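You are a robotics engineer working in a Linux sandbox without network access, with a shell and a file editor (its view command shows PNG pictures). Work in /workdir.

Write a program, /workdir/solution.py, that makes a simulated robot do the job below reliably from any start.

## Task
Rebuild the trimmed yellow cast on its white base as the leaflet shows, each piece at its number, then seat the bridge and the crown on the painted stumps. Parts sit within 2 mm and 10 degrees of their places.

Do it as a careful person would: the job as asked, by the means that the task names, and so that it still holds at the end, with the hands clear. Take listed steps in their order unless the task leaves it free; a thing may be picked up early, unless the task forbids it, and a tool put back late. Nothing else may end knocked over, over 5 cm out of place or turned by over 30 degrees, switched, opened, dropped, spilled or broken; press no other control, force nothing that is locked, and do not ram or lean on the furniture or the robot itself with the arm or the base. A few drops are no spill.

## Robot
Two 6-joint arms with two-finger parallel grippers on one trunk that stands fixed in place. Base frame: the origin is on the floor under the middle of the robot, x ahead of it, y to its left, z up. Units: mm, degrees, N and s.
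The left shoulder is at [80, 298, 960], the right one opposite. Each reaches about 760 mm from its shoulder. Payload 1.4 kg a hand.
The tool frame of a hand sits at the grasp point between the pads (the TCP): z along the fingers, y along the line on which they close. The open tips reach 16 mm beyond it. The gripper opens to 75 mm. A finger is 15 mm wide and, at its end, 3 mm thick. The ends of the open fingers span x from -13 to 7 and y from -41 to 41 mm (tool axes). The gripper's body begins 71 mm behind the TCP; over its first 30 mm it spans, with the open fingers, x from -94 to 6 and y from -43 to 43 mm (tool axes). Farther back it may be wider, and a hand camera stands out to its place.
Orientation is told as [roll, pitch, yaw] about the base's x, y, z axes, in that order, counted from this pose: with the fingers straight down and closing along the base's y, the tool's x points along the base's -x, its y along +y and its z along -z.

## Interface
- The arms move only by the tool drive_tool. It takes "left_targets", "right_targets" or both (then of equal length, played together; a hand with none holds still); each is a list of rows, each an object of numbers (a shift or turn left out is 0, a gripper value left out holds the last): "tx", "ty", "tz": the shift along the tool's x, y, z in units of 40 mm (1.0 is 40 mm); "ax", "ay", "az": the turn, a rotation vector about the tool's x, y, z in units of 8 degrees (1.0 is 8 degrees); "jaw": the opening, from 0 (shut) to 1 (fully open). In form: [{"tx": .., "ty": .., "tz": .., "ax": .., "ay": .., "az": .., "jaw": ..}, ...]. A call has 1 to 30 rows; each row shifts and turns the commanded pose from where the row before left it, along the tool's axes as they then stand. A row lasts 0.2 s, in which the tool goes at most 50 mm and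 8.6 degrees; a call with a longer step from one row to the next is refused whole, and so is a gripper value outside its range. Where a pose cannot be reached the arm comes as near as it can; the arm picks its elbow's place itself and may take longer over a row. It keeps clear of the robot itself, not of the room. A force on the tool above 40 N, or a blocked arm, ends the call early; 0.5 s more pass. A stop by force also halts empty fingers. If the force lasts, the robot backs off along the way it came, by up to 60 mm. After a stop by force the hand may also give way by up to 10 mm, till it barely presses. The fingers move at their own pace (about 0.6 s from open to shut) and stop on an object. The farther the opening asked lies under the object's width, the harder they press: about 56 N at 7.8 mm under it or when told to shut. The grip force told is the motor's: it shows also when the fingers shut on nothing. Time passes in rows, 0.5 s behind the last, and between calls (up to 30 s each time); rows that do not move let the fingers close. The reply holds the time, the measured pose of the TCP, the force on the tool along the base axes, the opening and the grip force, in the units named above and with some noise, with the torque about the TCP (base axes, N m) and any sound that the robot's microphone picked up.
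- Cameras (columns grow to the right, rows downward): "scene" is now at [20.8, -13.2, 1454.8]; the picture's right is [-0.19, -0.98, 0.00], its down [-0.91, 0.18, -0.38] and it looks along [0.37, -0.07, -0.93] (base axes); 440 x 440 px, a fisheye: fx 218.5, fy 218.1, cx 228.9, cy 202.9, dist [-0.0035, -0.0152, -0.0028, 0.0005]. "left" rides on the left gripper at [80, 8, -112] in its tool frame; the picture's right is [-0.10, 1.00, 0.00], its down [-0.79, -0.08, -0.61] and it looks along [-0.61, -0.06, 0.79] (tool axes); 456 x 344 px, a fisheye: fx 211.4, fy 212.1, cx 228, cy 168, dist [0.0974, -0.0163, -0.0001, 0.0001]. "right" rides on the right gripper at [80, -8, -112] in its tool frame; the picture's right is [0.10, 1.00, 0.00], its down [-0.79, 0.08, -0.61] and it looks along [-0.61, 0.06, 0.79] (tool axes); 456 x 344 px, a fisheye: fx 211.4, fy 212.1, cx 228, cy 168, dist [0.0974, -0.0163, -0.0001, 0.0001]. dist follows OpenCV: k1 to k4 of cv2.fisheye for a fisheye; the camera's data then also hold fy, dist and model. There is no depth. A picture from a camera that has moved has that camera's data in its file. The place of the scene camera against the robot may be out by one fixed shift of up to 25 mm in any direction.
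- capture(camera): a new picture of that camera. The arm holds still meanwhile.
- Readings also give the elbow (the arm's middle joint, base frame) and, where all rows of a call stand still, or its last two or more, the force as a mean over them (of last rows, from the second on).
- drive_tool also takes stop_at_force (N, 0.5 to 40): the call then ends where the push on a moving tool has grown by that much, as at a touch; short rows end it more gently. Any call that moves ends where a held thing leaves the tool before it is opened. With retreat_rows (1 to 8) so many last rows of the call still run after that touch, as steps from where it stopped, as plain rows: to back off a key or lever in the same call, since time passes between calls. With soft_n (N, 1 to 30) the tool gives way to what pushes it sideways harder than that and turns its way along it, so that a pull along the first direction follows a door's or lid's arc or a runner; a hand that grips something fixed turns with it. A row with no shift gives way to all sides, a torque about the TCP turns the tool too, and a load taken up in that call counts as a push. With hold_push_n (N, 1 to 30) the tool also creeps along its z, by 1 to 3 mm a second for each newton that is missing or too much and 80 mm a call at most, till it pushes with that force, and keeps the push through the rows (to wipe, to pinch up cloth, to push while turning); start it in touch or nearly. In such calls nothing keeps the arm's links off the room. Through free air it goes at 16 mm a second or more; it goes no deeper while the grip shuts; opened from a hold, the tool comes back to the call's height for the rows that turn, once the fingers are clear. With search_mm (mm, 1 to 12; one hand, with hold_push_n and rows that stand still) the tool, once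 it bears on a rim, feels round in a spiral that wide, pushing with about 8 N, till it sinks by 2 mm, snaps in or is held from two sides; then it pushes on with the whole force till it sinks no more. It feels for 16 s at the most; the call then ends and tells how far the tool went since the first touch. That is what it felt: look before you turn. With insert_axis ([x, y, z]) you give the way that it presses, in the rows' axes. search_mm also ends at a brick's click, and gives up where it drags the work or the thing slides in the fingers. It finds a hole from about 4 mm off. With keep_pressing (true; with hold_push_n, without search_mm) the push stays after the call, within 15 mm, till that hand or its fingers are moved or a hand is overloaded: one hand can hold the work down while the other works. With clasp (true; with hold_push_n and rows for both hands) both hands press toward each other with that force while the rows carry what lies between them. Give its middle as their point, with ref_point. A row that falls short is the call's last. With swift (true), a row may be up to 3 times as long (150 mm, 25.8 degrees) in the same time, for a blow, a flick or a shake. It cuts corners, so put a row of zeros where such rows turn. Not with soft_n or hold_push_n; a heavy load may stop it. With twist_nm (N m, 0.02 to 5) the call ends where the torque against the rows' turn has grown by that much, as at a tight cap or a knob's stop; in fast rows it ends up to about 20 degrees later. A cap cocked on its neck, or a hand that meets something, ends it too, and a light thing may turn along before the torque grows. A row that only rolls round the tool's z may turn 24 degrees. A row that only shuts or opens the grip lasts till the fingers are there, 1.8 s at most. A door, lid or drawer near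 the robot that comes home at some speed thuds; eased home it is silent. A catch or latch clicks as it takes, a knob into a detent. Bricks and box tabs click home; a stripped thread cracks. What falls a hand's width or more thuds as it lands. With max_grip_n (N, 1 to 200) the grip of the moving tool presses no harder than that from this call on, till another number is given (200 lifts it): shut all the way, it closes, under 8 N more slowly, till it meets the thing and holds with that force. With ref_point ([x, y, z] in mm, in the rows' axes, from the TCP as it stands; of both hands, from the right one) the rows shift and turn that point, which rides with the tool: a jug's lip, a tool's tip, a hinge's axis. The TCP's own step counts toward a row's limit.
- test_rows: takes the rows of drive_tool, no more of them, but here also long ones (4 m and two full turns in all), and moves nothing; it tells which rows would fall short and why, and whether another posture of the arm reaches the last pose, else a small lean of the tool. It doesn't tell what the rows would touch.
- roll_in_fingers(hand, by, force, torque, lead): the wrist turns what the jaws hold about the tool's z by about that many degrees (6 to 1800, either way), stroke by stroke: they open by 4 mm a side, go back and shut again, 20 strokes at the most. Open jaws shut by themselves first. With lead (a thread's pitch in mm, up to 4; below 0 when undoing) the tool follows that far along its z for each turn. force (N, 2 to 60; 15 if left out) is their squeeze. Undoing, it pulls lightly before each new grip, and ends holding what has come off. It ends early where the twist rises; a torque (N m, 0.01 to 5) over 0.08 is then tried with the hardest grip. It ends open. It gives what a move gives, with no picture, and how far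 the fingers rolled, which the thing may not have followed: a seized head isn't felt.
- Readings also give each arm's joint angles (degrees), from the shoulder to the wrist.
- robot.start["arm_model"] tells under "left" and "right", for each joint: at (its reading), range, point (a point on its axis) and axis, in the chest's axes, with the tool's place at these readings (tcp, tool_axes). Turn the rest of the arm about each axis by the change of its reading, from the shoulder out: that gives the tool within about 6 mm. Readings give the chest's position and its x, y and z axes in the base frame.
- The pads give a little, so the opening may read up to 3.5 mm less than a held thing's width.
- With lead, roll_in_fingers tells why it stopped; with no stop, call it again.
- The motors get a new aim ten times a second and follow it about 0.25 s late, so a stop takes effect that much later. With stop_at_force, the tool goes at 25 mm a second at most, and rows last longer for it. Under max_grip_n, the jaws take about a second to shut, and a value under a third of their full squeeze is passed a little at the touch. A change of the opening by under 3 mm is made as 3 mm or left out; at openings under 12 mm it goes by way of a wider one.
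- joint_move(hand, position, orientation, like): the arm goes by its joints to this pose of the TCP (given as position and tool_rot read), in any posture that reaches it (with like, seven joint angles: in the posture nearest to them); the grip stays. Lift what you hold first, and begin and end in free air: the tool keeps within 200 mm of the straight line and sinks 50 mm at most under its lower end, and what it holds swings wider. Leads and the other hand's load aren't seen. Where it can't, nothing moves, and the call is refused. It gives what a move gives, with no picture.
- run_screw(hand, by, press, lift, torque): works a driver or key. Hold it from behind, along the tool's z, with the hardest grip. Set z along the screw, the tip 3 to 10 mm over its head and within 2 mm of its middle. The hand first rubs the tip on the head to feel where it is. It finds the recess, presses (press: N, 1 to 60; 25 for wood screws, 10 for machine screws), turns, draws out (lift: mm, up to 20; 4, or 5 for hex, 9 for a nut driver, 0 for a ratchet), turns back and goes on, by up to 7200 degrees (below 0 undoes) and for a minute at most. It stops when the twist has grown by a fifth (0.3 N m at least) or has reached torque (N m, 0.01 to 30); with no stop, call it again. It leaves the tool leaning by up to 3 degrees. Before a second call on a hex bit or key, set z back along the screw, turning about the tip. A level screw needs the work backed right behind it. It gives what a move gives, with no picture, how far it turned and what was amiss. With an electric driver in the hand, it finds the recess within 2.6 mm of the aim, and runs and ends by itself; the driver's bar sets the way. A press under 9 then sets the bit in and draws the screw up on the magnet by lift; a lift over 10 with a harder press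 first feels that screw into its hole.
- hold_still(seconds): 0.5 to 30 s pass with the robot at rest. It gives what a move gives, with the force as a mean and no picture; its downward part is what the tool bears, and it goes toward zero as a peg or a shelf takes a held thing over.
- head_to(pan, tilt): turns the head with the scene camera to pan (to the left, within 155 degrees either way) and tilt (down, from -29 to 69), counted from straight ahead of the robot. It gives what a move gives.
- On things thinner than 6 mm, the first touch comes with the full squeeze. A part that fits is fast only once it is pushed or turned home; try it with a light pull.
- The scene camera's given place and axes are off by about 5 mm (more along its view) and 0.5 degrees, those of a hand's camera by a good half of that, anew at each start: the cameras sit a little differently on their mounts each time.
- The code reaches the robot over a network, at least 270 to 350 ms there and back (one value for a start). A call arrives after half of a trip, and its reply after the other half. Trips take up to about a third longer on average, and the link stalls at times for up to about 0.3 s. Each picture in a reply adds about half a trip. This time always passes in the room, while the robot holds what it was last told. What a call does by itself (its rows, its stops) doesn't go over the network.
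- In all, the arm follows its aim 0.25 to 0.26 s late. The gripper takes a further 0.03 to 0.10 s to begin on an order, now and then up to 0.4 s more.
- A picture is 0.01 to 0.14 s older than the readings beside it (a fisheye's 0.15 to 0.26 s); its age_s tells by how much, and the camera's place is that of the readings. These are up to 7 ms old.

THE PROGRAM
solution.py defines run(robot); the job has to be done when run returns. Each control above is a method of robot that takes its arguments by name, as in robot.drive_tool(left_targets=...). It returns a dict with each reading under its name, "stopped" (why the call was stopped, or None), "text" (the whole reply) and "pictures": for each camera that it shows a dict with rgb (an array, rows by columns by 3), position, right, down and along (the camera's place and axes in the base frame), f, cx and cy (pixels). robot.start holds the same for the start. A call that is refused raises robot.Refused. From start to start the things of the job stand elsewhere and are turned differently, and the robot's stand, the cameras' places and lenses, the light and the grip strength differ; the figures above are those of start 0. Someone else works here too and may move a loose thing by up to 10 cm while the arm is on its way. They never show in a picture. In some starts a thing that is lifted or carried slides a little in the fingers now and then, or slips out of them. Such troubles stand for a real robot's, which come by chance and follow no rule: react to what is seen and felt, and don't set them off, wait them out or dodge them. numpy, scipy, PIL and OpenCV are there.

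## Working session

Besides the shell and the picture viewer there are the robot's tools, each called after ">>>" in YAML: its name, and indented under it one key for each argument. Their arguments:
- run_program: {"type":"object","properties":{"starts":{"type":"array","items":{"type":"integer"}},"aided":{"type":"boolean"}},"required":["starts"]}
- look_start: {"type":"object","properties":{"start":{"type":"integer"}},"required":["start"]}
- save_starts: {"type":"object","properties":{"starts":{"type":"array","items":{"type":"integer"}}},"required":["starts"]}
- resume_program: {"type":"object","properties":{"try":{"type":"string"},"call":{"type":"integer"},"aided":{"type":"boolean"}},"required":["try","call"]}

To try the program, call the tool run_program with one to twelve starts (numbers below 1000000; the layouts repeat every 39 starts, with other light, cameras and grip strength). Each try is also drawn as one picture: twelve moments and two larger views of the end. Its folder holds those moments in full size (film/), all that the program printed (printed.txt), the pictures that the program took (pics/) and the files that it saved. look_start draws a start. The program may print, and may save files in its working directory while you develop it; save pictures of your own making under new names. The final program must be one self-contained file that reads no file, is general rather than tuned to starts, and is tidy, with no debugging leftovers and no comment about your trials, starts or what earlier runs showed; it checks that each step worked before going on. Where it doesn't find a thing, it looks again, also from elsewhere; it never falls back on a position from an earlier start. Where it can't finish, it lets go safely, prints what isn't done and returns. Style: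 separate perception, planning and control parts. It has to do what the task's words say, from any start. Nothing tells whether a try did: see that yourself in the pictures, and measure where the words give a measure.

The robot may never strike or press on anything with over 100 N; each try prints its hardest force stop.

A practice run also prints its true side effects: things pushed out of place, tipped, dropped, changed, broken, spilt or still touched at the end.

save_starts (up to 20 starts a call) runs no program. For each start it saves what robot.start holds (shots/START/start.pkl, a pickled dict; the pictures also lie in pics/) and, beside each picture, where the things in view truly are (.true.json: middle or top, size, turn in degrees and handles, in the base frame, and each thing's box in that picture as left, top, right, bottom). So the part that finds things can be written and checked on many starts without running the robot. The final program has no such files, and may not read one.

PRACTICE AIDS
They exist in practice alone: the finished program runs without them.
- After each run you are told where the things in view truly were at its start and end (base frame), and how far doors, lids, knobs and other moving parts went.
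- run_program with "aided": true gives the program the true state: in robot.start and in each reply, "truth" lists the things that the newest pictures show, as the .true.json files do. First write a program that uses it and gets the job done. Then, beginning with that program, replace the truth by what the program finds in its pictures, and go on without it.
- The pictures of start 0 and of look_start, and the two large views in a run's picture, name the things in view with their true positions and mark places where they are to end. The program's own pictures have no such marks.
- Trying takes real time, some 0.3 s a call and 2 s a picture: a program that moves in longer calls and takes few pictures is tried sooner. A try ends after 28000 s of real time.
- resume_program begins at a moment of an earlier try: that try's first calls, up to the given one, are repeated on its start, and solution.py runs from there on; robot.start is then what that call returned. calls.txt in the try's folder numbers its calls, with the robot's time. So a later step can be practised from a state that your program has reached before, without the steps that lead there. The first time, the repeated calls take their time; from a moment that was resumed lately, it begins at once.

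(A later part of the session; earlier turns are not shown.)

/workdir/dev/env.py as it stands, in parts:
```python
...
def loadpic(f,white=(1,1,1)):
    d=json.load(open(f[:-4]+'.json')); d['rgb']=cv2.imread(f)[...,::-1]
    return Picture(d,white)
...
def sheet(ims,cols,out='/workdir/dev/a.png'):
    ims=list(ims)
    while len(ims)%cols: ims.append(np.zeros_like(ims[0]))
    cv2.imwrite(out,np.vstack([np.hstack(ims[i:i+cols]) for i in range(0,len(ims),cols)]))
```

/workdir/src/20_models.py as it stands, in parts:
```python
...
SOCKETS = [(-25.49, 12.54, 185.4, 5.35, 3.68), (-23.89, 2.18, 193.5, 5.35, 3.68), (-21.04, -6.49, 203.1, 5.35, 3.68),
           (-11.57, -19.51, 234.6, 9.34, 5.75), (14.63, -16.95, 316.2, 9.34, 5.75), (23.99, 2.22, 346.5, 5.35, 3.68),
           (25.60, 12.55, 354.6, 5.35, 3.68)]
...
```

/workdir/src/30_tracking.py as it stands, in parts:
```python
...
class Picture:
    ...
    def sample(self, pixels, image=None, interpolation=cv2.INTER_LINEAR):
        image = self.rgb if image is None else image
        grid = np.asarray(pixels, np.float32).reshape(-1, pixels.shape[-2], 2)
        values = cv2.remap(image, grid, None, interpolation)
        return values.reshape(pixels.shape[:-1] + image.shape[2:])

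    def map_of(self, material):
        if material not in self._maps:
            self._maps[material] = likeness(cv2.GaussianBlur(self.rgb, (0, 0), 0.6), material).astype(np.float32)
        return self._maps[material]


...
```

>>> run_program:
  starts: [5,9]
  aided: true

```text
start 5: the program ran to its end; ended at 297 s after 147 calls; force stops 0; side effects: none; picture: runs/011_start5/film.png
truly, at the start (base frame, mm): white cast base middle [467.0, 113.0, 767.0], turned -132.0 degrees; red die middle [252.0, 52.0, 754.0], turned -119.0 degrees; gap piece middle [420.0, 264.0, 751.0], turned 113.0 degrees; blue die middle [467.0, 228.0, 754.0], turned 32.0 degrees; short front piece middle [358.0, 145.0, 760.0], turned -45.0 degrees; long front piece middle [535.0, -156.0, 755.0], turned 154.0 degrees; green die middle [378.0, 60.0, 754.0], turned 174.0 degrees; molar piece middle [447.0, 14.0, 745.0], turned 144.0 degrees; porcelain bridge middle [410.0, 200.0, 766.0], turned -45.0 degrees; wooden die rack middle [357.0, 145.0, 753.0], turned -45.0 degrees; cast leaflet middle [707.0, 167.0, 873.0], turned -44.0 degrees
truly, at the end (base frame, mm): white cast base middle [467.0, 113.0, 767.0], turned -132.0 degrees; red die middle [252.0, 52.0, 754.0], turned -119.0 degrees; gap piece middle [420.0, 264.0, 751.0], turned 113.0 degrees; blue die middle [467.0, 228.0, 754.0], turned 32.0 degrees; short front piece middle [358.0, 145.0, 760.0], turned -45.0 degrees; green die middle [378.0, 60.0, 754.0], turned 174.0 degrees; molar piece middle [447.0, 14.0, 745.0], turned 144.0 degrees; porcelain bridge middle [410.0, 200.0, 766.0], turned -45.0 degrees; porcelain crown middle [554.0, 2.0, 766.0], turned -45.0 degrees; wooden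 die rack middle [357.0, 145.0, 753.0], turned -45.0 degrees; wooden die rack middle [527.0, -25.0, 753.0], turned -45.0 degrees; blue polishing lens middle [650.0, -6.0, 764.0], turned -45.0 degrees; cast leaflet middle [707.0, 167.0, 873.0], turned -44.0 degrees; black sanding drum middle [669.0, -25.0, 767.0], turned -45.0 degrees; green polishing cone middle [688.0, -44.0, 770.0], turned -45.0 degrees; blue drying rack middle [688.0, -45.0, 749.0], turned -45.0 degrees
scene [467.5 127.5] [652. 124.] -48.0
base [471.5 127.1] -129.9 [2.6 2.  1.6 2.9 1.2 3.2 3.  3.5 4.6 4.1 3.4 4.9 2.3 2.7]
leaflet [708. 192.] -41.999999999999986
[-2.63  0.32  0.04  0.71 -0.21  1.53  1.1   1.49 -3.   -0.47 -0.02 -0.06
 -0.78]
[ 2.33  0.85 -0.74 -4.42  1.28 -3.14 -2.62 -0.84  1.63 -0.21 -0.1  -0.
  3.17]
left 0.8/-0.6 0.1/-0.2 0.5
left 0.7/-1.0 0.2/-0.3 0.8
left 1.8/-1.2 2.7/0.6 1.9/-1.5 0.6/-1.0 0.1/-0.6 1.0
left 1.2/-1.1 0.3/1.9 0.3/2.0 0.1/1.9 1.6/1.6 1.0/1.3 1.3/1.4 0.4
left 1.0/0.6 0.7/0.5 0.4/0.7 0.4/0.7 0.3/0.4 0.4
left 1.0/0.3 1.0/0.3 1.3/0.6 1.2/0.4 0.6/-0.0 0.9/0.1 1.2/0.3 0.5
left 0.6/-0.1 0.5/-0.1 1.0/0.2 0.4/0.0 1.6/0.3 2.1/-0.7 0.2/-0.3 0.3
left 0.1/-0.5 0.2
left 0.2/-0.4 0.2
right 0.5/-1.3 2.1/-2.1 0.4/-1.1 2.2/-1.5 0.9/-1.0 0.8/-1.3 0.8/-1.3 0.1
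right 1.2/1.5 1.8/0.3 2.6/2.3 0.9/0.6 0.7/1.1 0.3/0.7 0.6/0.5 0.2
right 0.5/0.0 0.5/-0.5 0.2/-0.3 0.3
right 2.4/-2.1 3.1/-1.9 4.5/0.7 0.2/0.7 0.5
right 1.8/-0.0 0.6/0.1 1.0/-0.1 0.7/0.8 2.1/-0.9 1.2/0.0 1.1/0.2 1.1
right 0.3/2.4 1.2/3.0 1.1/3.0 0.8/2.2 1.3/2.5 1.7/2.7 1.4/1.7 0.6
right 1.9/-4.0 1.3/-2.5 3.0/-0.9 1.1/-0.1 0.5/1.4 0.8/-1.2 1.0/-2.8 0.5
right 3.3/3.2 1.0/0.8 1.8/1.9 1.3/1.3 0.5/2.3 3.4/3.1 2.9/0.8 0.8
right 2.0/-1.5 2.5/5.8 3.4/-0.9 1.1/-1.6 0.1/-0.5 0.6

start 9: the program crashed; ended at 10 s after 6 calls; force stops 0; side effects: none; picture: runs/011_start9/film.png
truly, at the start (base frame, mm): white cast base middle [469.0, -43.0, 767.0], turned 85.0 degrees; red die middle [284.0, -134.0, 754.0], turned 28.0 degrees; gap piece middle [412.0, 65.0, 751.0], turned -38.0 degrees; blue die middle [384.0, -96.0, 754.0], turned 97.0 degrees; short front piece middle [291.0, -51.0, 760.0], turned -42.0 degrees; long front piece middle [478.0, -345.0, 755.0], turned -57.0 degrees; green die middle [338.0, -162.0, 754.0], turned -30.0 degrees; molar piece middle [370.0, -195.0, 745.0], turned -31.0 degrees; porcelain bridge middle [341.0, 7.0, 766.0], turned -42.0 degrees; wooden die rack middle [491.0, -202.0, 753.0], turned -45.0 degrees; wooden die rack middle [291.0, -51.0, 753.0], turned -42.0 degrees; bur stand middle [568.0, -306.0, 751.0], turned -45.0 degrees; black sanding drum middle [634.0, -202.0, 767.0], turned -45.0 degrees; white felt wheel middle [672.0, -241.0, 763.0], turned -45.0 degrees; blue drying rack middle [653.0, -221.0, 749.0], turned -45.0 degrees; cast leaflet middle [645.0, 44.0, 873.0], turned -44.0 degrees
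truly, at the end (base frame, mm): white cast base middle [469.0, -43.0, 767.0], turned 85.0 degrees; red die middle [284.0, -134.0, 754.0], turned 28.0 degrees; gap piece middle [412.0, 65.0, 751.0], turned -38.0 degrees; blue die middle [384.0, -96.0, 754.0], turned 97.0 degrees; short front piece middle [291.0, -51.0, 760.0], turned -42.0 degrees; long front piece middle [478.0, -345.0, 755.0], turned -57.0 degrees; green die middle [338.0, -162.0, 754.0], turned -30.0 degrees; molar piece middle [370.0, -195.0, 745.0], turned -31.0 degrees; porcelain bridge middle [341.0, 7.0, 766.0], turned -42.0 degrees; wooden die rack middle [291.0, -51.0, 753.0], turned -42.0 degrees; wooden die rack middle [491.0, -202.0, 753.0], turned -45.0 degrees; bur stand middle [568.0, -306.0, 751.0], turned -45.0 degrees
scene [452.5 -40. ] [564. -22.] -43.16666666666665
Traceback (most recent call last):
  File "solution.py", line 1027, in run
    w.calibrate(); print('base',w.room.base[:2,3].round(1),round(heading(w.room.base),1),w.misfit.round(1))
    ~~~~~~~~~~~^^
  File "solution.py", line 1003, in calibrate
    self.travel(arm, goal)
    ~~~~~~~~~~~^^^^^^^^^^^
  File "solution.py", line 962, in travel
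    raise Trouble("no clear way for the %s arm" % arm.hand)
<run_path>.Trouble: no clear way for the left arm
```

View /workdir/runs/011_start5/film.png

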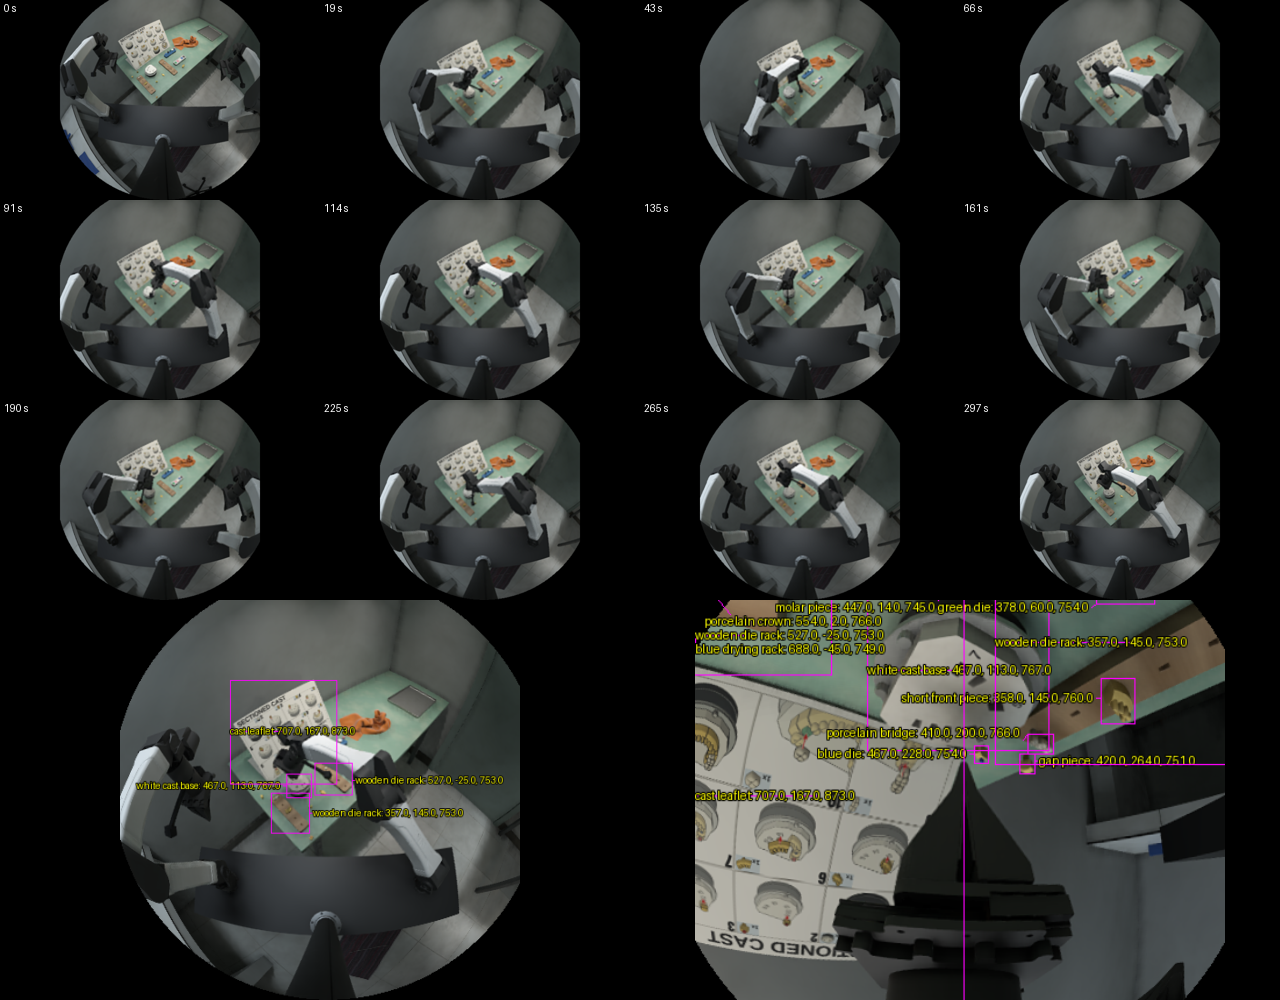

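```bash
cd /workdir; cat dev/env.py; cat dev/tab.py dev/mont.py dev/crop.py; ls runs runs/011_start5 runs/011_start5/pics runs/006_start5/pics; cat shots/5/pics/*scene*.true.json | head -c 3000
```

```text
import glob,pickle,json,sys,time
for _f in sorted(glob.glob('/workdir/src/*.py')): exec(compile(open(_f).read(),_f,'exec'))
np.set_printoptions(suppress=True,precision=2,linewidth=200)
def loadpic(f,white=(1,1,1)):
    d=json.load(open(f[:-4]+'.json')); d['rgb']=cv2.imread(f)[...,::-1]
    return Picture(d,white)
def things(s):
    th={}
    for c in ['scene','left','right']:
        for t in json.load(open(f'/workdir/shots/{s}/pics/000_{c}.true.json'))['things']: th[t['name']]=t
    return th
def draw(view,bodies,size=360,half=None,rot=True,text='',ticks=True,centre=None):
    pic=view.picture
    uv=pic.pixels(apply(inverse(view.camera)@bodies[0][1],bodies[0][0].corners))
    c=(uv.min(0)+uv.max(0))/2 if centre is None else np.array(centre,float); half=half or max(14,np.ptp(uv,axis=0).max()*0.62); k=size/2/half; sg=-1 if rot else 1
    g=(np.arange(size)-size/2+.5)/k*sg
    im=pic.sample(np.stack(np.meshgrid(g+c[0],g+c[1]),-1),interpolation=cv2.INTER_CUBIC)
    im=np.clip(im*235/max(1,np.percentile(im,99.5)),0,255).astype(np.uint8)[...,::-1].copy()
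    to=lambda p:tuple(np.int32(((p-c)*k*sg+size/2-.5)*16))
    for sh,T in bodies:
        e=Edges(view,sh,T,2)
        if not len(e.index): continue
        gap,sure,tot=e.misses(T,0.8)
        for p,n,gp,t,f in zip(e.pixels,e.normal,gap,tot,e.faint):
            col=(255,0,255) if t<0.2 else (255,200,0) if f else (0,0,255)
            cv2.circle(im,to(p),14,col,-1,cv2.LINE_AA,4)
            if t>0.2 and ticks: cv2.line(im,to(p),to(p+n*gp*3),(0,255,0),1,cv2.LINE_AA,4)
    cv2.putText(im,text,(3,13),0,.42,(0,255,255),1,cv2.LINE_AA)
    return im
def sheet(ims,cols,out='/workdir/dev/a.png'):
    ims=list(ims)
    while len(ims)%cols: ims.append(np.zeros_like(ims[0]))
    cv2.imwrite(out,np.vstack([np.hstack(ims[i:i+cols]) for i in range(0,len(ims),cols)]))
import json,sys,glob
for s in sys.argv[1:]:
    th={}
    for c in ['scene','left','right']:
        d=json.load(open(f'shots/{s}/pics/000_{c}.true.json'))
        for t in d['things']:
            th[(t['name'],tuple(t['centre']))]=t
    print('start',s)
    for k,t in th.items():
        print('   %-22s'%t['name'],t['centre'],t['size'],t['yaw'],t['tilt'],t['foot_top_z'],{a:b for a,b in t.items() if a not in('name','centre','size','yaw','tilt','foot_top_z','box')})
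import sys,cv2,numpy as np,glob
# usage: mont.py out cols scale rot files...
out,cols,sc,rot=sys.argv[1],int(sys.argv[2]),float(sys.argv[3]),int(sys.argv[4])
ims=[]
for f in sys.argv[5:]:
    im=cv2.imread(f)
    if rot: im=im[::-1,::-1].copy()
    im=cv2.resize(im,None,fx=sc,fy=sc,interpolation=cv2.INTER_CUBIC)
    cv2.putText(im,f.split('/')[-1][:-4],(5,18),0,0.55,(0,255,255),1)
    ims.append(im)
h=max(i.shape[0] for i in ims);w=max(i.shape[1] for i in ims)
ims=[cv2.copyMakeBorder(i,0,h-i.shape[0],0,w-i.shape[1],0) for i in ims]
while len(ims)%cols: ims.append(np.zeros_like(ims[0]))
cv2.imwrite(out,np.vstack([np.hstack(ims[i:i+cols]) for i in range(0,len(ims),cols)]))
import sys,cv2,numpy as np
# usage: crop.py out cols size half file:x:y ...   (x,y in upright picture)
out,cols,size=sys.argv[1],int(sys.argv[2]),int(sys.argv[3])
ims=[]
for a in sys.argv[4:]:
    f,x,y,h=a.split(':');x,y,h=int(x),int(y),int(h)
    im=cv2.imread(f)[::-1,::-1]
    im=cv2.copyMakeBorder(im,200,200,200,200,0)
    c=im[y+200-h:y+200+h,x+200-h:x+200+h].astype(np.float32)
    c=np.clip(c*(235/np.percentile(c,99.5)),0,255).astype(np.uint8)
    c=cv2.resize(c,(size,size),interpolation=cv2.INTER_CUBIC)
    cv2.putText(c,f.split('/')[-1][:-4],(5,18),0,0.55,(0,255,255),1)
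    ims.append(c)
while len(ims)%cols: ims.append(np.zeros_like(ims[0]))
cv2.imwrite(out,np.vstack([np.hstack(ims[i:i+cols]) for i in range(0,len(ims),cols)]))
runs:
002_start1
003_start5
004_start5
005_start5
006_start5
007_start10
007_start18
007_start2
008_start10
008_start2
009_start1
009_start16
010_start3
010_start7
011_start5
011_start9

runs/006_start5/pics:
000_left.json
000_left.png
000_right.json
000_right.png
000_scene.json
000_scene.png
008_left.json
008_left.png
011_left.json
011_left.png
013_left.json
013_left.png
018_left.json
018_left.png
023_left.json
023_left.png
028_left.json
028_left.png
033_left.json
033_left.png
038_left.json
038_left.png
040_left.json
040_left.png
045_left.json
045_left.png
050_left.json
050_left.png
052_left.json
052_left.png
057_left.json
057_left.png
062_left.json
062_left.png
067_left.json
067_left.png
072_left.json
072_left.png
077_left.json
077_left.png
082_left.json
082_left.png
087_left.json
087_left.png
092_left.json
092_left.png
097_left.json
097_left.png
101_left.json
101_left.png
106_left.json
106_left.png
111_left.json
111_left.png
116_left.json
116_left.png
124_right.json
124_right.png
129_right.json
129_right.png
134_right.json
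134_right.png
138_right.json
138_right.png
143_right.json
143_right.png
147_right.json
147_right.png
152_right.json
152_right.png
156_right.json
156_right.png
161_right.json
161_right.png

runs/011_start5:
calls.txt
film
film.png
pics
printed.txt
solution.py

runs/011_start5/pics:
000_left.json
000_left.png
000_right.json
000_right.png
000_scene.json
000_scene.png
007_scene.json
007_scene.png
009_left.json
009_left.png
012_left.json
012_left.png
016_left.json
016_left.png
020_left.json
020_left.png
023_left.json
023_left.png
026_left.json
026_left.png
028_left.json
028_left.png
033_right.json
033_right.png
036_right.json
036_right.png
040_right.json
040_right.png
044_right.json
044_right.png
048_right.json
048_right.png
051_right.json
051_right.png
054_right.json
054_right.png
{"time_s": 0.0, "things": [{"name": "white cast base", "centre": [467.0, 113.0, 767.0], "size": [100.0, 100.0, 54.0], "yaw": -132.0, "tilt": 0, "foot_top_z": [740.0, 794.0], "box": [186, 142, 213, 170]}, {"name": "red die", "centre": [252.0, 52.0, 754.0], "size": [10.0, 14.0, 28.0], "yaw": -119.0, "tilt": 0, "foot_top_z": [740.0, 768.0]}, {"name": "gap piece", "centre": [420.0, 264.0, 751.0], "size": [11.0, 14.0, 22.0], "yaw": 113.0, "tilt": 0, "foot_top_z": [740.0, 762.0]}, {"name": "blue die", "centre": [467.0, 228.0, 754.0], "size": [8.0, 14.0, 28.0], "yaw": 32.0, "tilt": 0, "foot_top_z": [740.0, 768.0]}, {"name": "short front piece", "centre": [358.0, 145.0, 760.0], "size": [31.0, 16.0, 31.0], "yaw": -45.0, "tilt": 0, "foot_top_z": [745.0, 776.0]}, {"name": "long front piece", "centre": [535.0, -156.0, 755.0], "size": [38.0, 18.0, 31.0], "yaw": 154.0, "tilt": 0, "foot_top_z": [740.0, 771.0]}, {"name": "green die", "centre": [378.0, 60.0, 754.0], "size": [11.0, 14.0, 28.0], "yaw": 174.0, "tilt":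 0, "foot_top_z": [740.0, 768.0]}, {"name": "molar piece", "centre": [447.0, 14.0, 745.0], "size": [10.0, 14.0, 31.0], "yaw": 144.0, "tilt": 90, "foot_top_z": [740.0, 750.0]}, {"name": "porcelain bridge", "centre": [410.0, 200.0, 766.0], "size": [28.0, 11.0, 9.0], "yaw": -45.0, "tilt": 0, "foot_top_z": [762.0, 771.0]}, {"name": "wooden die rack", "centre": [357.0, 145.0, 753.0], "size": [48.0, 190.0, 27.0], "yaw": -45.0, "tilt": 0, "foot_top_z": [740.0, 767.0], "box": [168, 165, 212, 208]}, {"name": "cast leaflet", "centre": [707.0, 167.0, 873.0], "size": [420.0, 193.0, 265.0], "yaw": -44.0, "tilt": 0, "foot_top_z": [740.0, 1005.0], "box": [119, 43, 243, 158]}]}
```

```bash
cd /workdir; python dev/mont.py dev/a.png 4 0.85 1 runs/006_start5/pics/0{08,11,13,18,23,28,33,38,40,45,50,52,57,62,67,72}_left.png; sed -n 1,80p runs/006_start5/solution.py | tail -30; cat runs/006_start5/printed.txt | head -50
```

```text
        for it in range(60):
            t,Q,P,A=s.fk(q)
            e=np.r_[p-t,200*Rot.from_matrix(R@Q.T).as_rotvec()]
            if np.linalg.norm(e)<0.01: break
            J=np.vstack([np.cross(A,t-P).T,200*A.T])
            d=np.degrees(np.linalg.solve(J.T@J+25*np.eye(6),J.T@e))
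            q=np.clip(q+d/max(1,np.abs(d).max()/20),s.rng[:,0],s.rng[:,1])
        return q,np.linalg.norm(e)
def joints(rep,h): return np.array(rep[h+'_joint angles'])[[0,1,3,4,5,6]]
def viewpose(h,tgt,yaw,pitch,d,off,roll=0):
    R=rpy2R([roll,pitch,yaw])
    v=R@np.array([-np.sin(np.radians(off)),0,np.cos(np.radians(off))])
    return np.array(tgt)-d*v-R@CAM[h],R
def run(robot):
    A={h:Arm(robot,h) for h in ['left','right']}; K={h:Kin(robot.start,h) for h in A}
    for a in A.values(): a.go(a.p,a.R,jaw=0.0,minrows=4)
    def look(h,tgt,dyaw,pitch,d,off):
        tgt=np.array(tgt,float)
        yaw=np.degrees(np.arctan2(tgt[1]-(300 if h=='left' else -300),tgt[0]-60))+dyaw
        p,R=viewpose(h,tgt,yaw,pitch,d,off)
        q,e=K[h].ik(p,R)
        if e>0.1 or q[2]<20: print('skip',tgt,dyaw,pitch,q); return
        a=A[h]
        if np.linalg.norm(a.p[:2]-p[:2])>40:
            a.go([a.p[0],a.p[1],max(a.p[2],830)],a.R); a.go([p[0],p[1],max(p[2],830)],R)
        a.go(p,R); a.snap()
    A['left'].go([450,200,900],rpy2R([0,-30,-20]))
    b=[467,113,794.]
    for v in [(0,-10,170,12),(0,-20,140,10),(0,-40,100,10),(45,-30,110,10),(-45,-30,110,10),(0,-55,80,8),(-90,-15,140,10),(90,-15,140,10)]:
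        look('left',b,*v)
left cmd [330.  342.4 978.5] [-0.3 -0.5 -0.6] err [ 0.  -0.1  0. ] [-0.   0.  -0.1] None [-1.0, -0.3, 0.5] [-7.8, 9.3, 0.0, 94.8, 75.5, 89.6, -8.4]
right cmd [ 306.6 -385.9  974.9] [-0.6  0.1 -0.3] err [0.2 0.3 0. ] [0.  0.1 0.1] None [-0.8, -0.3, 0.1] [-16.1, 6.8, 0.0, 98.6, 74.6, 90.6, -15.9]
left cmd [450. 200. 900.] [ -0. -30. -20.] err [0.8 2.1 5.4] [ 0.1 -0.6  0.6] None [1.1, 0.4, 0.5] [13.5, 13.3, 0.0, 109.5, 26.8, 87.2, -5.3]
left cmd [450. 200. 900.] [ -0. -30. -20.] err [0.9 1.8 5. ] [ 0.1 -0.6  0.6] None [0.7, -0.5, 1.1] [13.5, 13.3, 0.0, 109.5, 26.8, 87.2, -5.3]
left cmd [495.1  91.3 855.2] [  0.  -10.  -24.7] err [ 0.2 -0.   2.4] [-0.3 -0.2 -0.4] None [-3.9, 1.7, -0.6] [25.5, 53.1, 0.0, 54.4, 62.1, 89.8, 0.5]
left cmd [495.1  91.3 855.2] [  0.  -10.  -24.7] err [ 0.5 -0.1  2.7] [-0.4 -0.2 -0.4] None [-3.4, 0.2, -0.5] [25.5, 53.1, 0.0, 54.3, 62.2, 89.8, 0.5]
left cmd [503.2  87.6 837.4] [  0.  -20.  -24.7] err [-0.1  0.1 -5.8] [0.3 1.1 0. ] None [2.8, -1.2, -0.6] [25.6, 46.8, 0.0, 72.6, 41.8, 90.1, 0.9]
left cmd [515.2  82.1 823.9] [  0.  -40.  -24.7] err [-0.4  0.2 -6.2] [0.2 1.1 0.1] None [2.8, -1.8, -1.0] [25.7, 36.7, 0.0, 100.7, 3.8, 90.5, 1.0]
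left cmd [515.2  82.1 830. ] [  0.  -40.  -24.7] err [ 0.5 -0.4 -6. ] [-0.   0.5  0.2] None [0.6, 0.0, 0.2] [25.7, 35.7, 0.0, 100.9, 3.8, 90.5, 1.0]
left cmd [521.  124.5 830. ] [ -0.  -30.   20.3] err [-0.7 -2.8  3.2] [-0.5 -0.6 -0.5] None [-2.5, 0.9, -0.5] [24.7, 41.2, 0.0, 83.8, 31.8, 110.3, 40.5]
left cmd [521.  124.5 821.3] [ -0.  -30.   20.3] err [-0.4 -3.   6.7] [-0.4 -0.4 -0.6] None [0.1, 0.7, 0.7] [24.7, 42.1, 0.0, 83.6, 31.5, 110.3, 40.5]
left cmd [521.  124.5 830. ] [ -0.  -30.   20.3] err [-2.3 -1.7 -2.4] [-0.2  0.3 -0.6] None [-1.2, -0.6, -0.7] [24.7, 42.0, 0.0, 83.6, 32.2, 110.3, 40.5]
left cmd [478.5  59.  830. ] [  0.  -30.  -69.7] err [2.3 1.8 2.8] [-0.3 -1.   0.8] None [-2.9, 1.4, 0.1] [26.1, 38.8, 0.0, 88.2, 29.1, 70.3, -38.9]
left cmd [478.5  59.  821.3] [  0.  -30.  -69.7] err [1.7 2.1 5.5] [-0.  -0.6  0.8] None [0.7, 0.5, 0.0] [26.1, 39.6, 0.0, 88.2, 28.8, 70.3, -38.9]
left cmd [478.5  59.  830. ] [  0.  -30.  -69.7] err [-0.5  3.1 -3.1] [ 0.2 -0.1  0.7] None [-0.7, 1.1, -1.7] [26.1, 39.5, 0.0, 88.2, 29.5, 70.3, -39.0]
left cmd [524.   78.  831.6] [ -0.  -55.  -24.7] err [-0.7  0.7 -4.1] [ 0.4  0.8 -0.2] None [0.8, -0.2, 0.3] [25.7, 33.2, 0.0, 115.0, -22.4, 90.6, 0.4]
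left cmd [524.   78.  831.6] [ -0.  -55.  -24.7] err [-0.9  0.6 -4.1] [ 0.4  0.7 -0.2] None [0.9, -0.2, 0.6] [25.7, 33.2, 0.0, 115.2, -22.6, 90.7, 0.4]
left cmd [524.   78.  831.6] [ -0.  -55.  -24.7] err [-1.   0.6 -4.2] [ 0.4  0.7 -0.2] None [1.2, -0.1, 0.1] [25.8, 33.2, 0.0, 115.2, -22.6, 90.7, 0.4]
left cmd [440.1  73.5 833.4] [   0.   -15.  -114.7] err [-0.2  1.4  3. ] [-0.4 -0.   0.3] None [-2.2, 1.2, -0.7] [30.4, 42.1, 0.0, 78.7, 57.4, 74.8, -83.6]
left cmd [440.1  73.5 833.4] [   0.   -15.  -114.7] err [-0.1  0.8  3. ] [-0.4 -0.   0.2] None [-1.5, 1.8, 0.8] [30.5, 42.2, 0.0, 78.5, 57.4, 74.8, -83.7]
left cmd [440.1  73.5 833.4] [   0.   -15.  -114.7] err [0.  0.7 3.1] [-0.5 -0.1  0.3] None [-1.8, 0.6, 0.0] [30.5, 42.2, 0.0, 78.5, 57.4, 74.8, -83.7]
left cmd [493.9 152.5 833.4] [  0.  -15.   65.3] err [-0.5 -3.6  3.1] [-0.5 -0.6 -0.6] None [-1.2, 1.1, 0.4] [19.2, 45.7, 0.0, 72.2, 59.7, 104.7, 83.7]
left cmd [493.9 152.5 833.4] [  0.  -15.   65.3] err [-0.5 -3.5  3. ] [-0.5 -0.6 -0.6] None [-1.1, 0.7, -0.4] [19.2, 45.7, 0.0, 72.2, 59.7, 104.7, 83.7]
left cmd [477.3 172.5 792.8] [ -0.  -50.  -15.9] err [ 0.2 -1.8 -1.3] [0.2 0.5 0.4] None [0.3, -0.3, 0.0] [17.7, 28.3, 0.0, 132.3, -30.1, 91.6, 1.3]
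left cmd [477.3 172.5 830. ] [ -0.  -50.  -15.9] err [-2.7 -0.5 -5.8] [0.2 0.7 0.3] None [-0.8, 0.5, -1.8] [17.6, 21.4, 0.0, 131.9, -22.6, 91.6, 1.3]
left cmd [474.4 233.8 830. ] [  0.  -50.   34.1] err [-0.4 -0.2  2.5] [-0.1 -0.2 -0.4] None [-1.6, 1.7, 0.5] [20.1, 23.0, 0.0, 123.0, -1.4, 128.2, 41.2]
left cmd [474.4 233.8 792.8] [  0.  -50.   34.1] err [ 3.3 -1.9  6.3] [ 0.  -0.4 -0.2] None [-0.3, 0.7, 0.8] [20.2, 29.2, 0.0, 123.8, -8.3, 128.4, 41.4]
left cmd [474.4 233.8 830. ] [  0.  -50.   34.1] err [-4.4  1.2 -8.9] [ 0.5  1.3 -0.3] None [-0.4, 0.2, -1.5] [20.2, 24.7, 0.0, 123.2, -1.6, 128.3, 41.4]
left cmd [432.2 130.7 830. ] [  0.  -50.  -65.9] err [ 0.3 -0.3  1.7] [ 0.1 -0.3  0.4] None [-2.3, 0.8, 0.4] [13.6, 20.9, 0.0, 126.7, -4.2, 53.1, -39.5]
left cmd [432.2 130.7 792.8] [  0.  -50.  -65.9] err [14.  -4.8 18.1] [-1.2 -3.2  0.3] None [-0.4, 0.0, 3.7] [13.5, 26.3, 0.0, 127.2, -13.2, 52.4, -39.4]
left cmd [418.4 104.6 791.8] [ -0.  -50.  -27.5] err [19.3 -9.8 21.1] [-2.5 -4.8 -0.5] None [-0.5, 0.5, 3.9] [28.7, 23.9, 0.0, 138.8, -38.0, 90.7, 0.4]
left cmd [418.4 104.6 830. ] [ -0.  -50.  -27.5] err [-1.2  1.5 -6.7] [ 0.4  0.6 -0.5] None [0.4, -0.1, -2.5] [28.7, 17.1, 0.0, 138.7, -25.1, 90.6, 0.4]
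left cmd [427.8 165.3 830. ] [ -0.  -50.   22.5] err [-0.3  0.1  0.8] [-0.1 -0.  -0.7] None [-0.3, 1.2, 0.2] [31.9, 18.4, 0.0, 130.4, -4.1, 128.1, 41.3]
left cmd [427.8 165.3 791.8] [ -0.  -50.   22.5] err [ 2.2 -2.9  4.2] [-0.3 -0.2 -0.5] None [0.5, -0.2, 0.8] [32.1, 25.4, 0.0, 131.4, -12.0, 128.3, 41.7]
left cmd [427.8 165.3 830. ] [ -0.  -50.   22.5] err [-3.7  0.3 -7.2] [ 0.3  1.1 -0.3] None [-0.1, 0.8, -2.0] [32.1, 19.8, 0.0, 130.2, -3.5, 128.2, 42.1]
left cmd [365.9  72.7 830. ] [  0.  -50.  -77.5] err [ 0.2 -0.8  2.5] [ 0.1 -0.3  0.7] None [-0.5, 0.7, 0.9] [24.9, 15.9, 0.0, 133.8, -6.2, 53.0, -39.5]
left cmd [365.9  72.7 791.8] [  0.  -50.  -77.5] err [ 4.4 -2.5  5.7] [-0.  -0.4  0.5] None [-0.1, 0.1, 1.8] [24.9, 23.5, 0.0, 134.5, -14.6, 53.1, -39.6]
left cmd [365.9  72.7 830. ] [  0.  -50.  -77.5] err [-4.1  2.1 -8.4] [0.7 1.2 0.5] None [0.3, -1.2, -0.8] [24.8, 17.5, 0.0, 134.0, -6.3, 53.0, -39.7]
left cmd [491.1 248.8 830. ] [ -0.  -50.   -5.7] err [-1.3 -2.3  2.7] [ 0.2 -0.3 -0.9] None [-1.6, -0.6, -0.5] [7.4, 19.7, 0.0, 132.4, -22.4, 90.8, 0.3]
left cmd [491.1 248.8 777.8] [ -0.  -50.   -5.7] err [ 4.1 -2.5  6.8] [ 0.1 -0.4 -0.6] None [0.7, -1.0, 1.9] [7.4, 30.1, 0.0, 132.9, -33.4, 91.0, 0.5]
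left cmd [491.1 248.8 830. ] [ -0.  -50.   -5.7] err [-2.7 -1.8 -5.9] [ 0.4  0.9 -0.4] None [0.3, 0.1, -1.3] [7.4, 21.1, 0.0, 132.1, -22.3, 91.1, 0.6]
left cmd [477.3 308.7 830. ] [ -0.  -50.   44.3] err [ 0.1 -0.3  0.9] [-0.2 -0.2 -0.4] None [-0.8, 1.1, 0.1] [9.8, 22.9, 0.0, 123.6, -1.9, 128.0, 41.3]
left cmd [477.3 308.7 777.8] [ -0.  -50.   44.3] err [ 2.9 -1.   5.6] [-0.1 -0.3 -0.3] None [-1.2, 0.7, 1.0] [9.8, 31.6, 0.0, 124.9, -11.8, 128.1, 41.4]
left cmd [477.3 308.7 830. ] [ -0.  -50.   44.3] err [-2.9  0.2 -7. ] [ 0.1  0.9 -0.4] None [-0.5, 0.5, -1.1] [9.9, 24.1, 0.0, 123.7, -1.9, 128.1, 41.4]
left cmd [454.1 199.8 830. ] [  0.  -50.  -55.7] err [ 0.6 -0.5  1.4] [ 0.3 -0.4  0.8] None [-0.5, -1.3, 0.9] [3.5, 20.4, 0.0, 127.6, -4.9, 53.5, -39.0]
left cmd [454.1 199.8 777.8] [  0.  -50.  -55.7] err [ 4.2 -0.4  5.1] [ 0.3 -0.3  0.7] None [-0.1, -0.2, 0.9] [3.4, 29.9, 0.0, 128.6, -15.1, 53.4, -39.3]
left cmd [454.1 199.8 830. ] [  0.  -50.  -55.7] err [-1.4  0.  -7.4] [0.4 0.9 0.6] None [-1.0, 0.0, -0.4] [3.4, 22.0, 0.0, 127.2, -4.7, 53.3, -39.4]
left cmd [536.8 207.5 830. ] [ -0. -50. -10.] err [-0.3  1.2  1.8] [ 0.2 -0.2 -0.1] None [-2.1, 0.0, 0.8] [11.1, 28.3, 0.0, 118.7, -17.2, 90.9, 0.5]
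left cmd [536.8 207.5 780.8] [ -0. -50. -10.] err [ 5.4 -0.4 11. ] [ 0.  -1.  -0.1] None [0.5, 0.4, 0.5] [11.2, 35.8, 0.0, 119.3, -26.1, 90.9, 0.5]
left cmd [536.8 207.5 830. ] [ -0. -50. -10.] err [-3.2  1.2 -9. ] [ 0.4  0.9 -0.1] None [-0.6, 0.0, -0.1] [11.2, 29.7, 0.0, 118.8, -17.4, 90.9, 0.5]
```

View /workdir/dev/a.png

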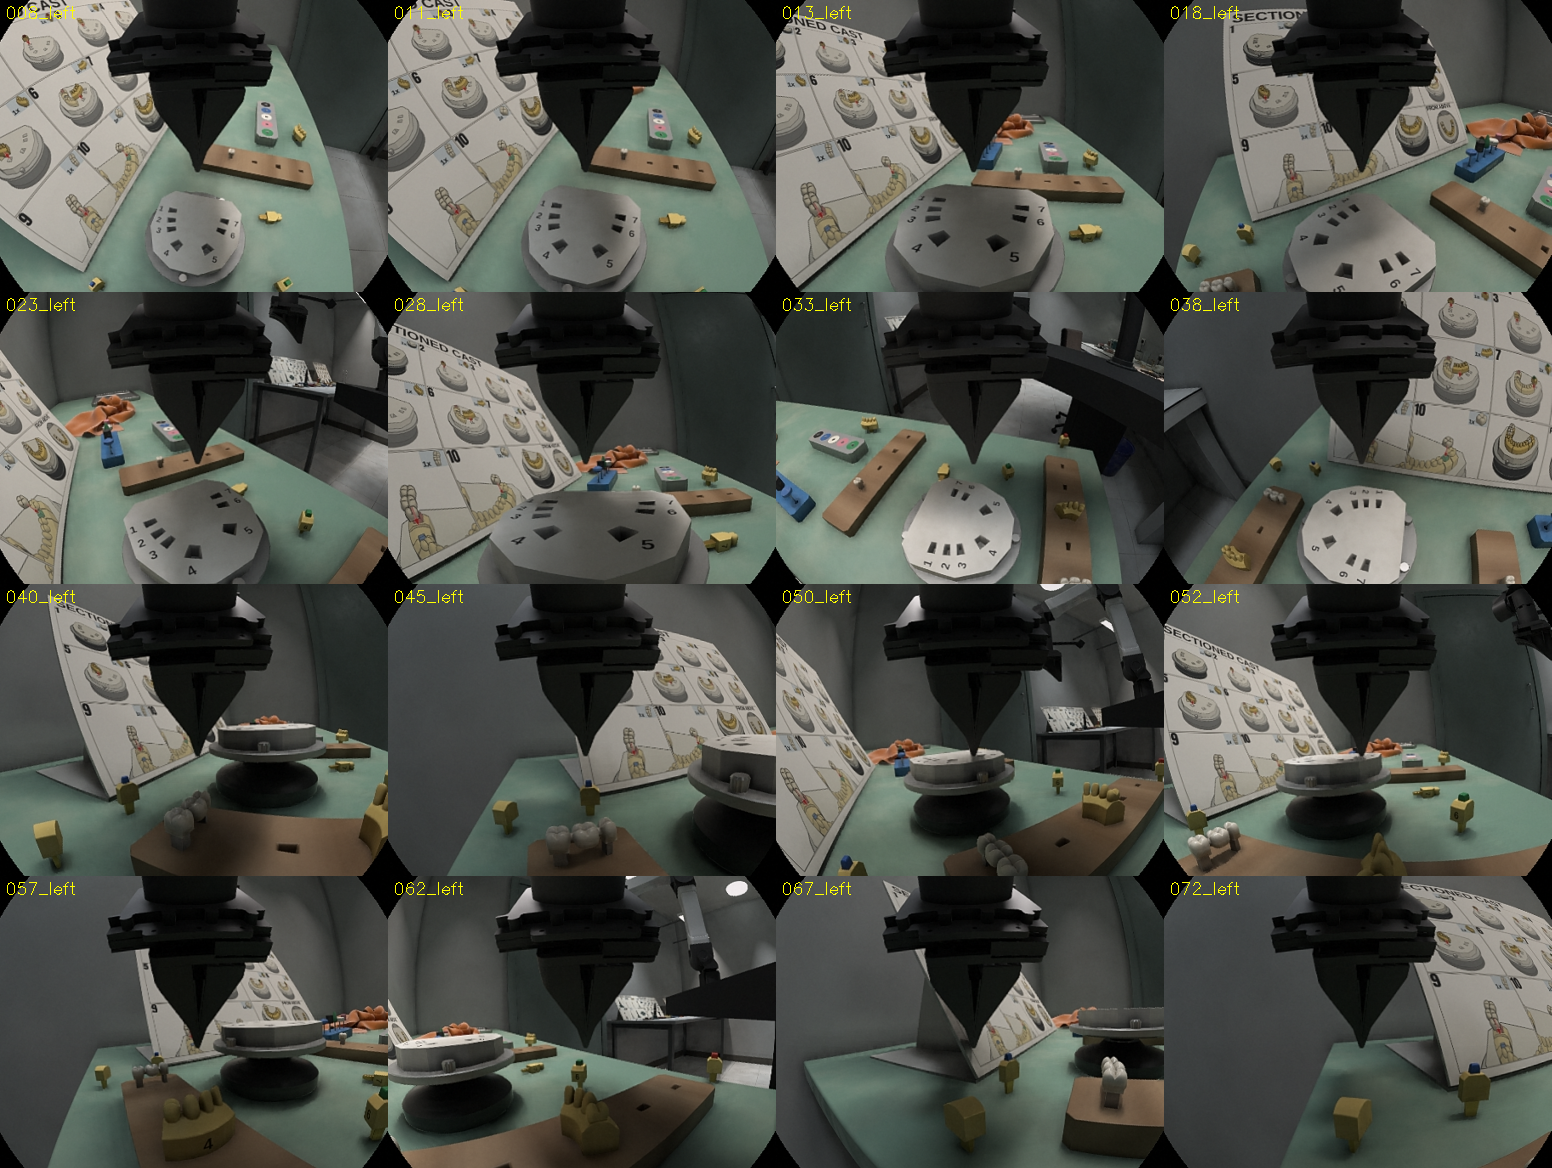

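```bash
cd /workdir; cat > dev/t.py <<'E'
exec(open('/workdir/dev/env.py').read())
ims=[]
for f in sorted(glob.glob('/workdir/runs/006_start5/pics/*[lr]*t.png')):
    p=loadpic(f); m=(p.map_of('yellow')>0.35).astype(np.uint8)
    n,lab,st,c=cv2.connectedComponentsWithStats(m)
    for i in range(1,n):
        if st[i,4]>800:
            x,y,w,h=st[i,:4]; cx,cy=x+w/2,y+h/2; half=max(w,h)*0.72
            g=(np.arange(250)-124.5)*half/125*-1
            im=p.sample(np.stack(np.meshgrid(g+cx,g+cy),-1),interpolation=cv2.INTER_CUBIC)
            im=np.clip(im*235/np.percentile(im,99.5),0,255).astype(np.uint8)[...,::-1].copy()
            cv2.putText(im,f.split('/')[-1][:-4]+' %d'%st[i,4],(3,13),0,.42,(0,255,255),1,cv2.LINE_AA); ims.append(im)
print(len(ims)); sheet(ims,7)
E
python dev/t.py
```

```text
26
```

View /workdir/dev/a.png

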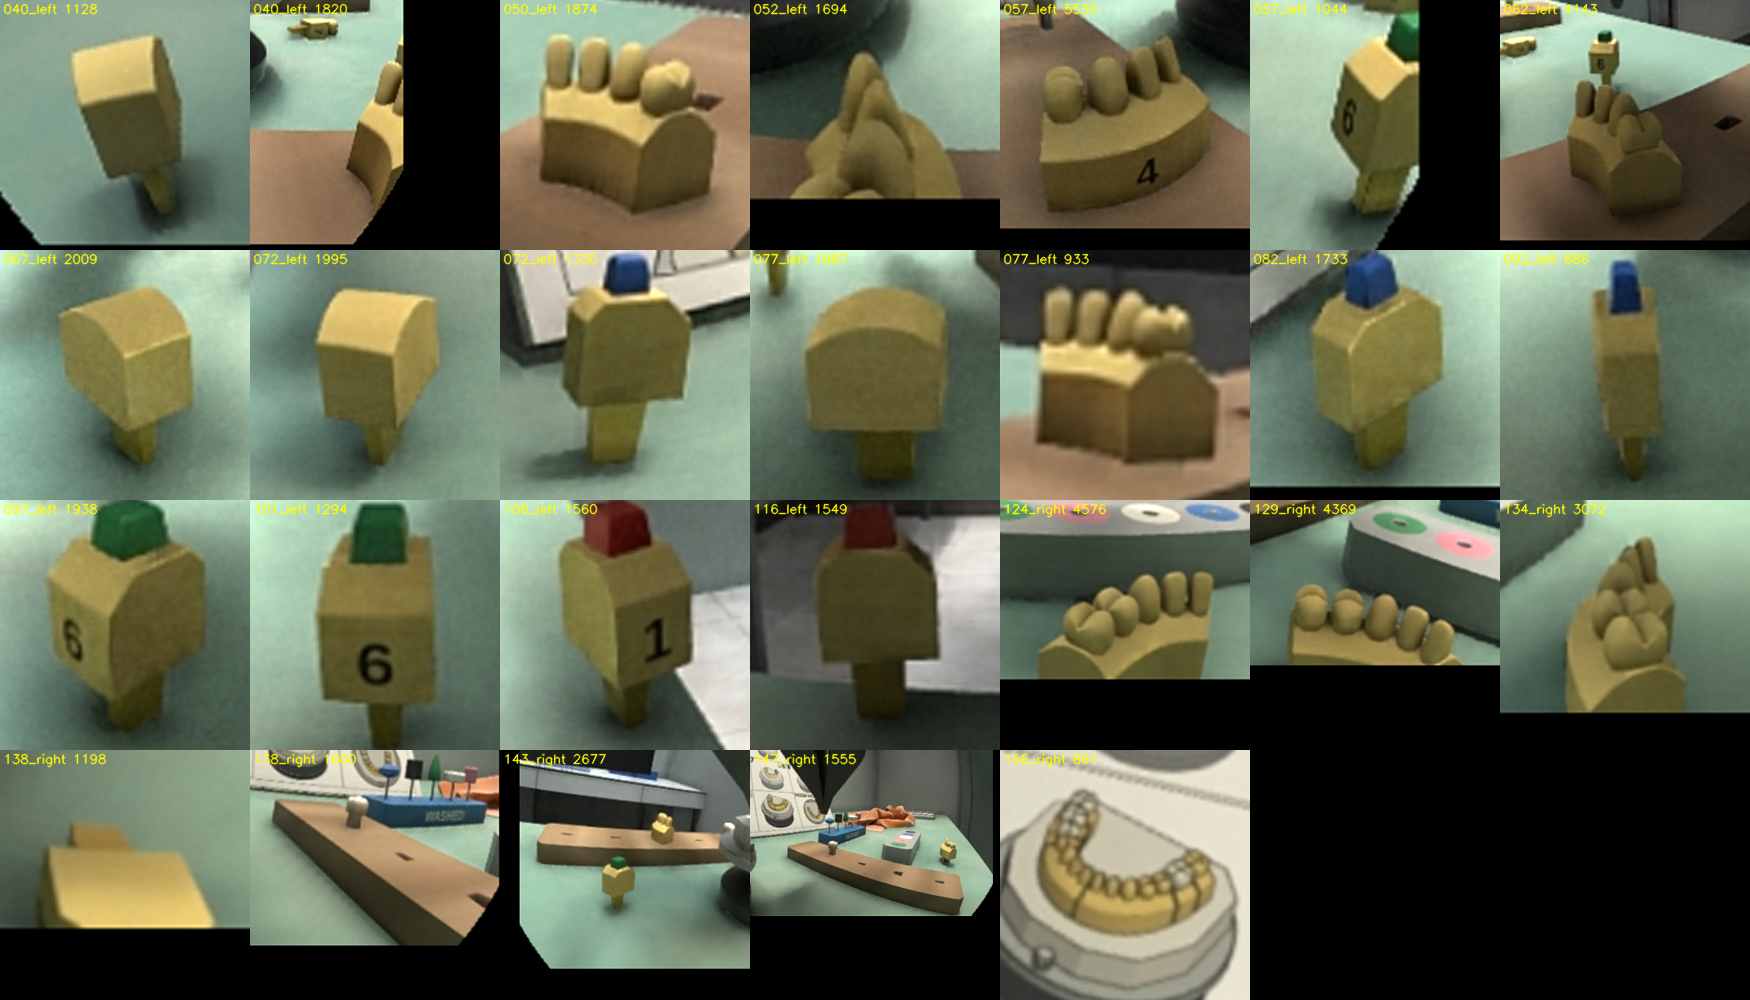

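```bash
cd /workdir; cat > dev/t.py <<'E'
exec(open('/workdir/dev/env.py').read())
S=np.array(SOCKETS)
def ell(p):
    a,b,y0=p[:3]; t=np.linspace(-1.7,1.7,4001); P=np.c_[a*np.sin(t),y0-b*np.cos(t)]; return P
def pw(p):
    a,b,y0,n=p[:4]; x=np.linspace(-30,30,6001); return np.c_[x,y0+b*np.abs(x/a)**n]
def sup(p):
    a,b,y0,n=p[:4]; t=np.linspace(-1.56,1.56,8001); x=a*np.sin(t); return np.c_[x,y0-b*(1-np.abs(x/a)**n)**(1/n)]
for f,p0 in ((ell,[26,45,22]),(sup,[26,45,22,2])):
    def res(p,pr=False):
        P=f(p); s=np.r_[0,np.cumsum(np.linalg.norm(np.diff(P,axis=0),axis=1))]; s-=s[len(s)//2]
        T=np.gradient(P,axis=0); ang=np.degrees(np.unwrap(np.arctan2(T[:,1],T[:,0])))-90
        ss=p[-7:]; r=[]
        for k in range(7):
            r+= [np.interp(ss[k],s,P[:,0])-S[k,0],np.interp(ss[k],s,P[:,1])-S[k,1],((np.interp(ss[k],s,ang)-S[k,2]+180)%360-180)*0.1]
        return np.array(r)
    o=least_squares(res,p0+[-48,-38,-29,-12.5,16,38,48],diff_step=1e-4); print(o.x); print(res(o.x).reshape(7,3).T)
E
python dev/t.py; python dev/tab.py 5 | head -20
```

```text
[ 25.71  40.8   16.9  -48.54 -38.04 -28.9  -12.55  16.58  38.11  48.56]
[[-0.08 -0.09 -0.03  0.04 -0.16  0.   -0.03]
 [-0.02 -0.02 -0.   -0.07  0.12  0.   -0.01]
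 [-0.15  0.02  0.07 -0.31  0.1  -0.02  0.15]]
[ 26.04  46.87  23.83   2.25 -48.29 -37.79 -28.64 -12.31  16.31  37.85  48.31]
[[-0.07 -0.01 -0.08 -0.   -0.05 -0.08 -0.04]
 [-0.01 -0.   -0.04 -0.02  0.05  0.02  0.  ]
 [ 0.01 -0.03 -0.04 -0.03 -0.01  0.03 -0.01]]
start 5
   white cast base        [467.0, 113.0, 767.0] [100.0, 100.0, 54.0] -132.0 0 [740.0, 794.0] {}
   red die                [252.0, 52.0, 754.0] [10.0, 14.0, 28.0] -119.0 0 [740.0, 768.0] {}
   gap piece              [420.0, 264.0, 751.0] [11.0, 14.0, 22.0] 113.0 0 [740.0, 762.0] {}
   blue die               [467.0, 228.0, 754.0] [8.0, 14.0, 28.0] 32.0 0 [740.0, 768.0] {}
   short front piece      [358.0, 145.0, 760.0] [31.0, 16.0, 31.0] -45.0 0 [745.0, 776.0] {}
   long front piece       [535.0, -156.0, 755.0] [38.0, 18.0, 31.0] 154.0 0 [740.0, 771.0] {}
   green die              [378.0, 60.0, 754.0] [11.0, 14.0, 28.0] 174.0 0 [740.0, 768.0] {}
   molar piece            [447.0, 14.0, 745.0] [10.0, 14.0, 31.0] 144.0 90 [740.0, 750.0] {}
   porcelain bridge       [410.0, 200.0, 766.0] [28.0, 11.0, 9.0] -45.0 0 [762.0, 771.0] {}
   wooden die rack        [357.0, 145.0, 753.0] [48.0, 190.0, 27.0] -45.0 0 [740.0, 767.0] {}
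   cast leaflet           [707.0, 167.0, 873.0] [420.0, 193.0, 265.0] -44.0 0 [740.0, 1005.0] {}
```

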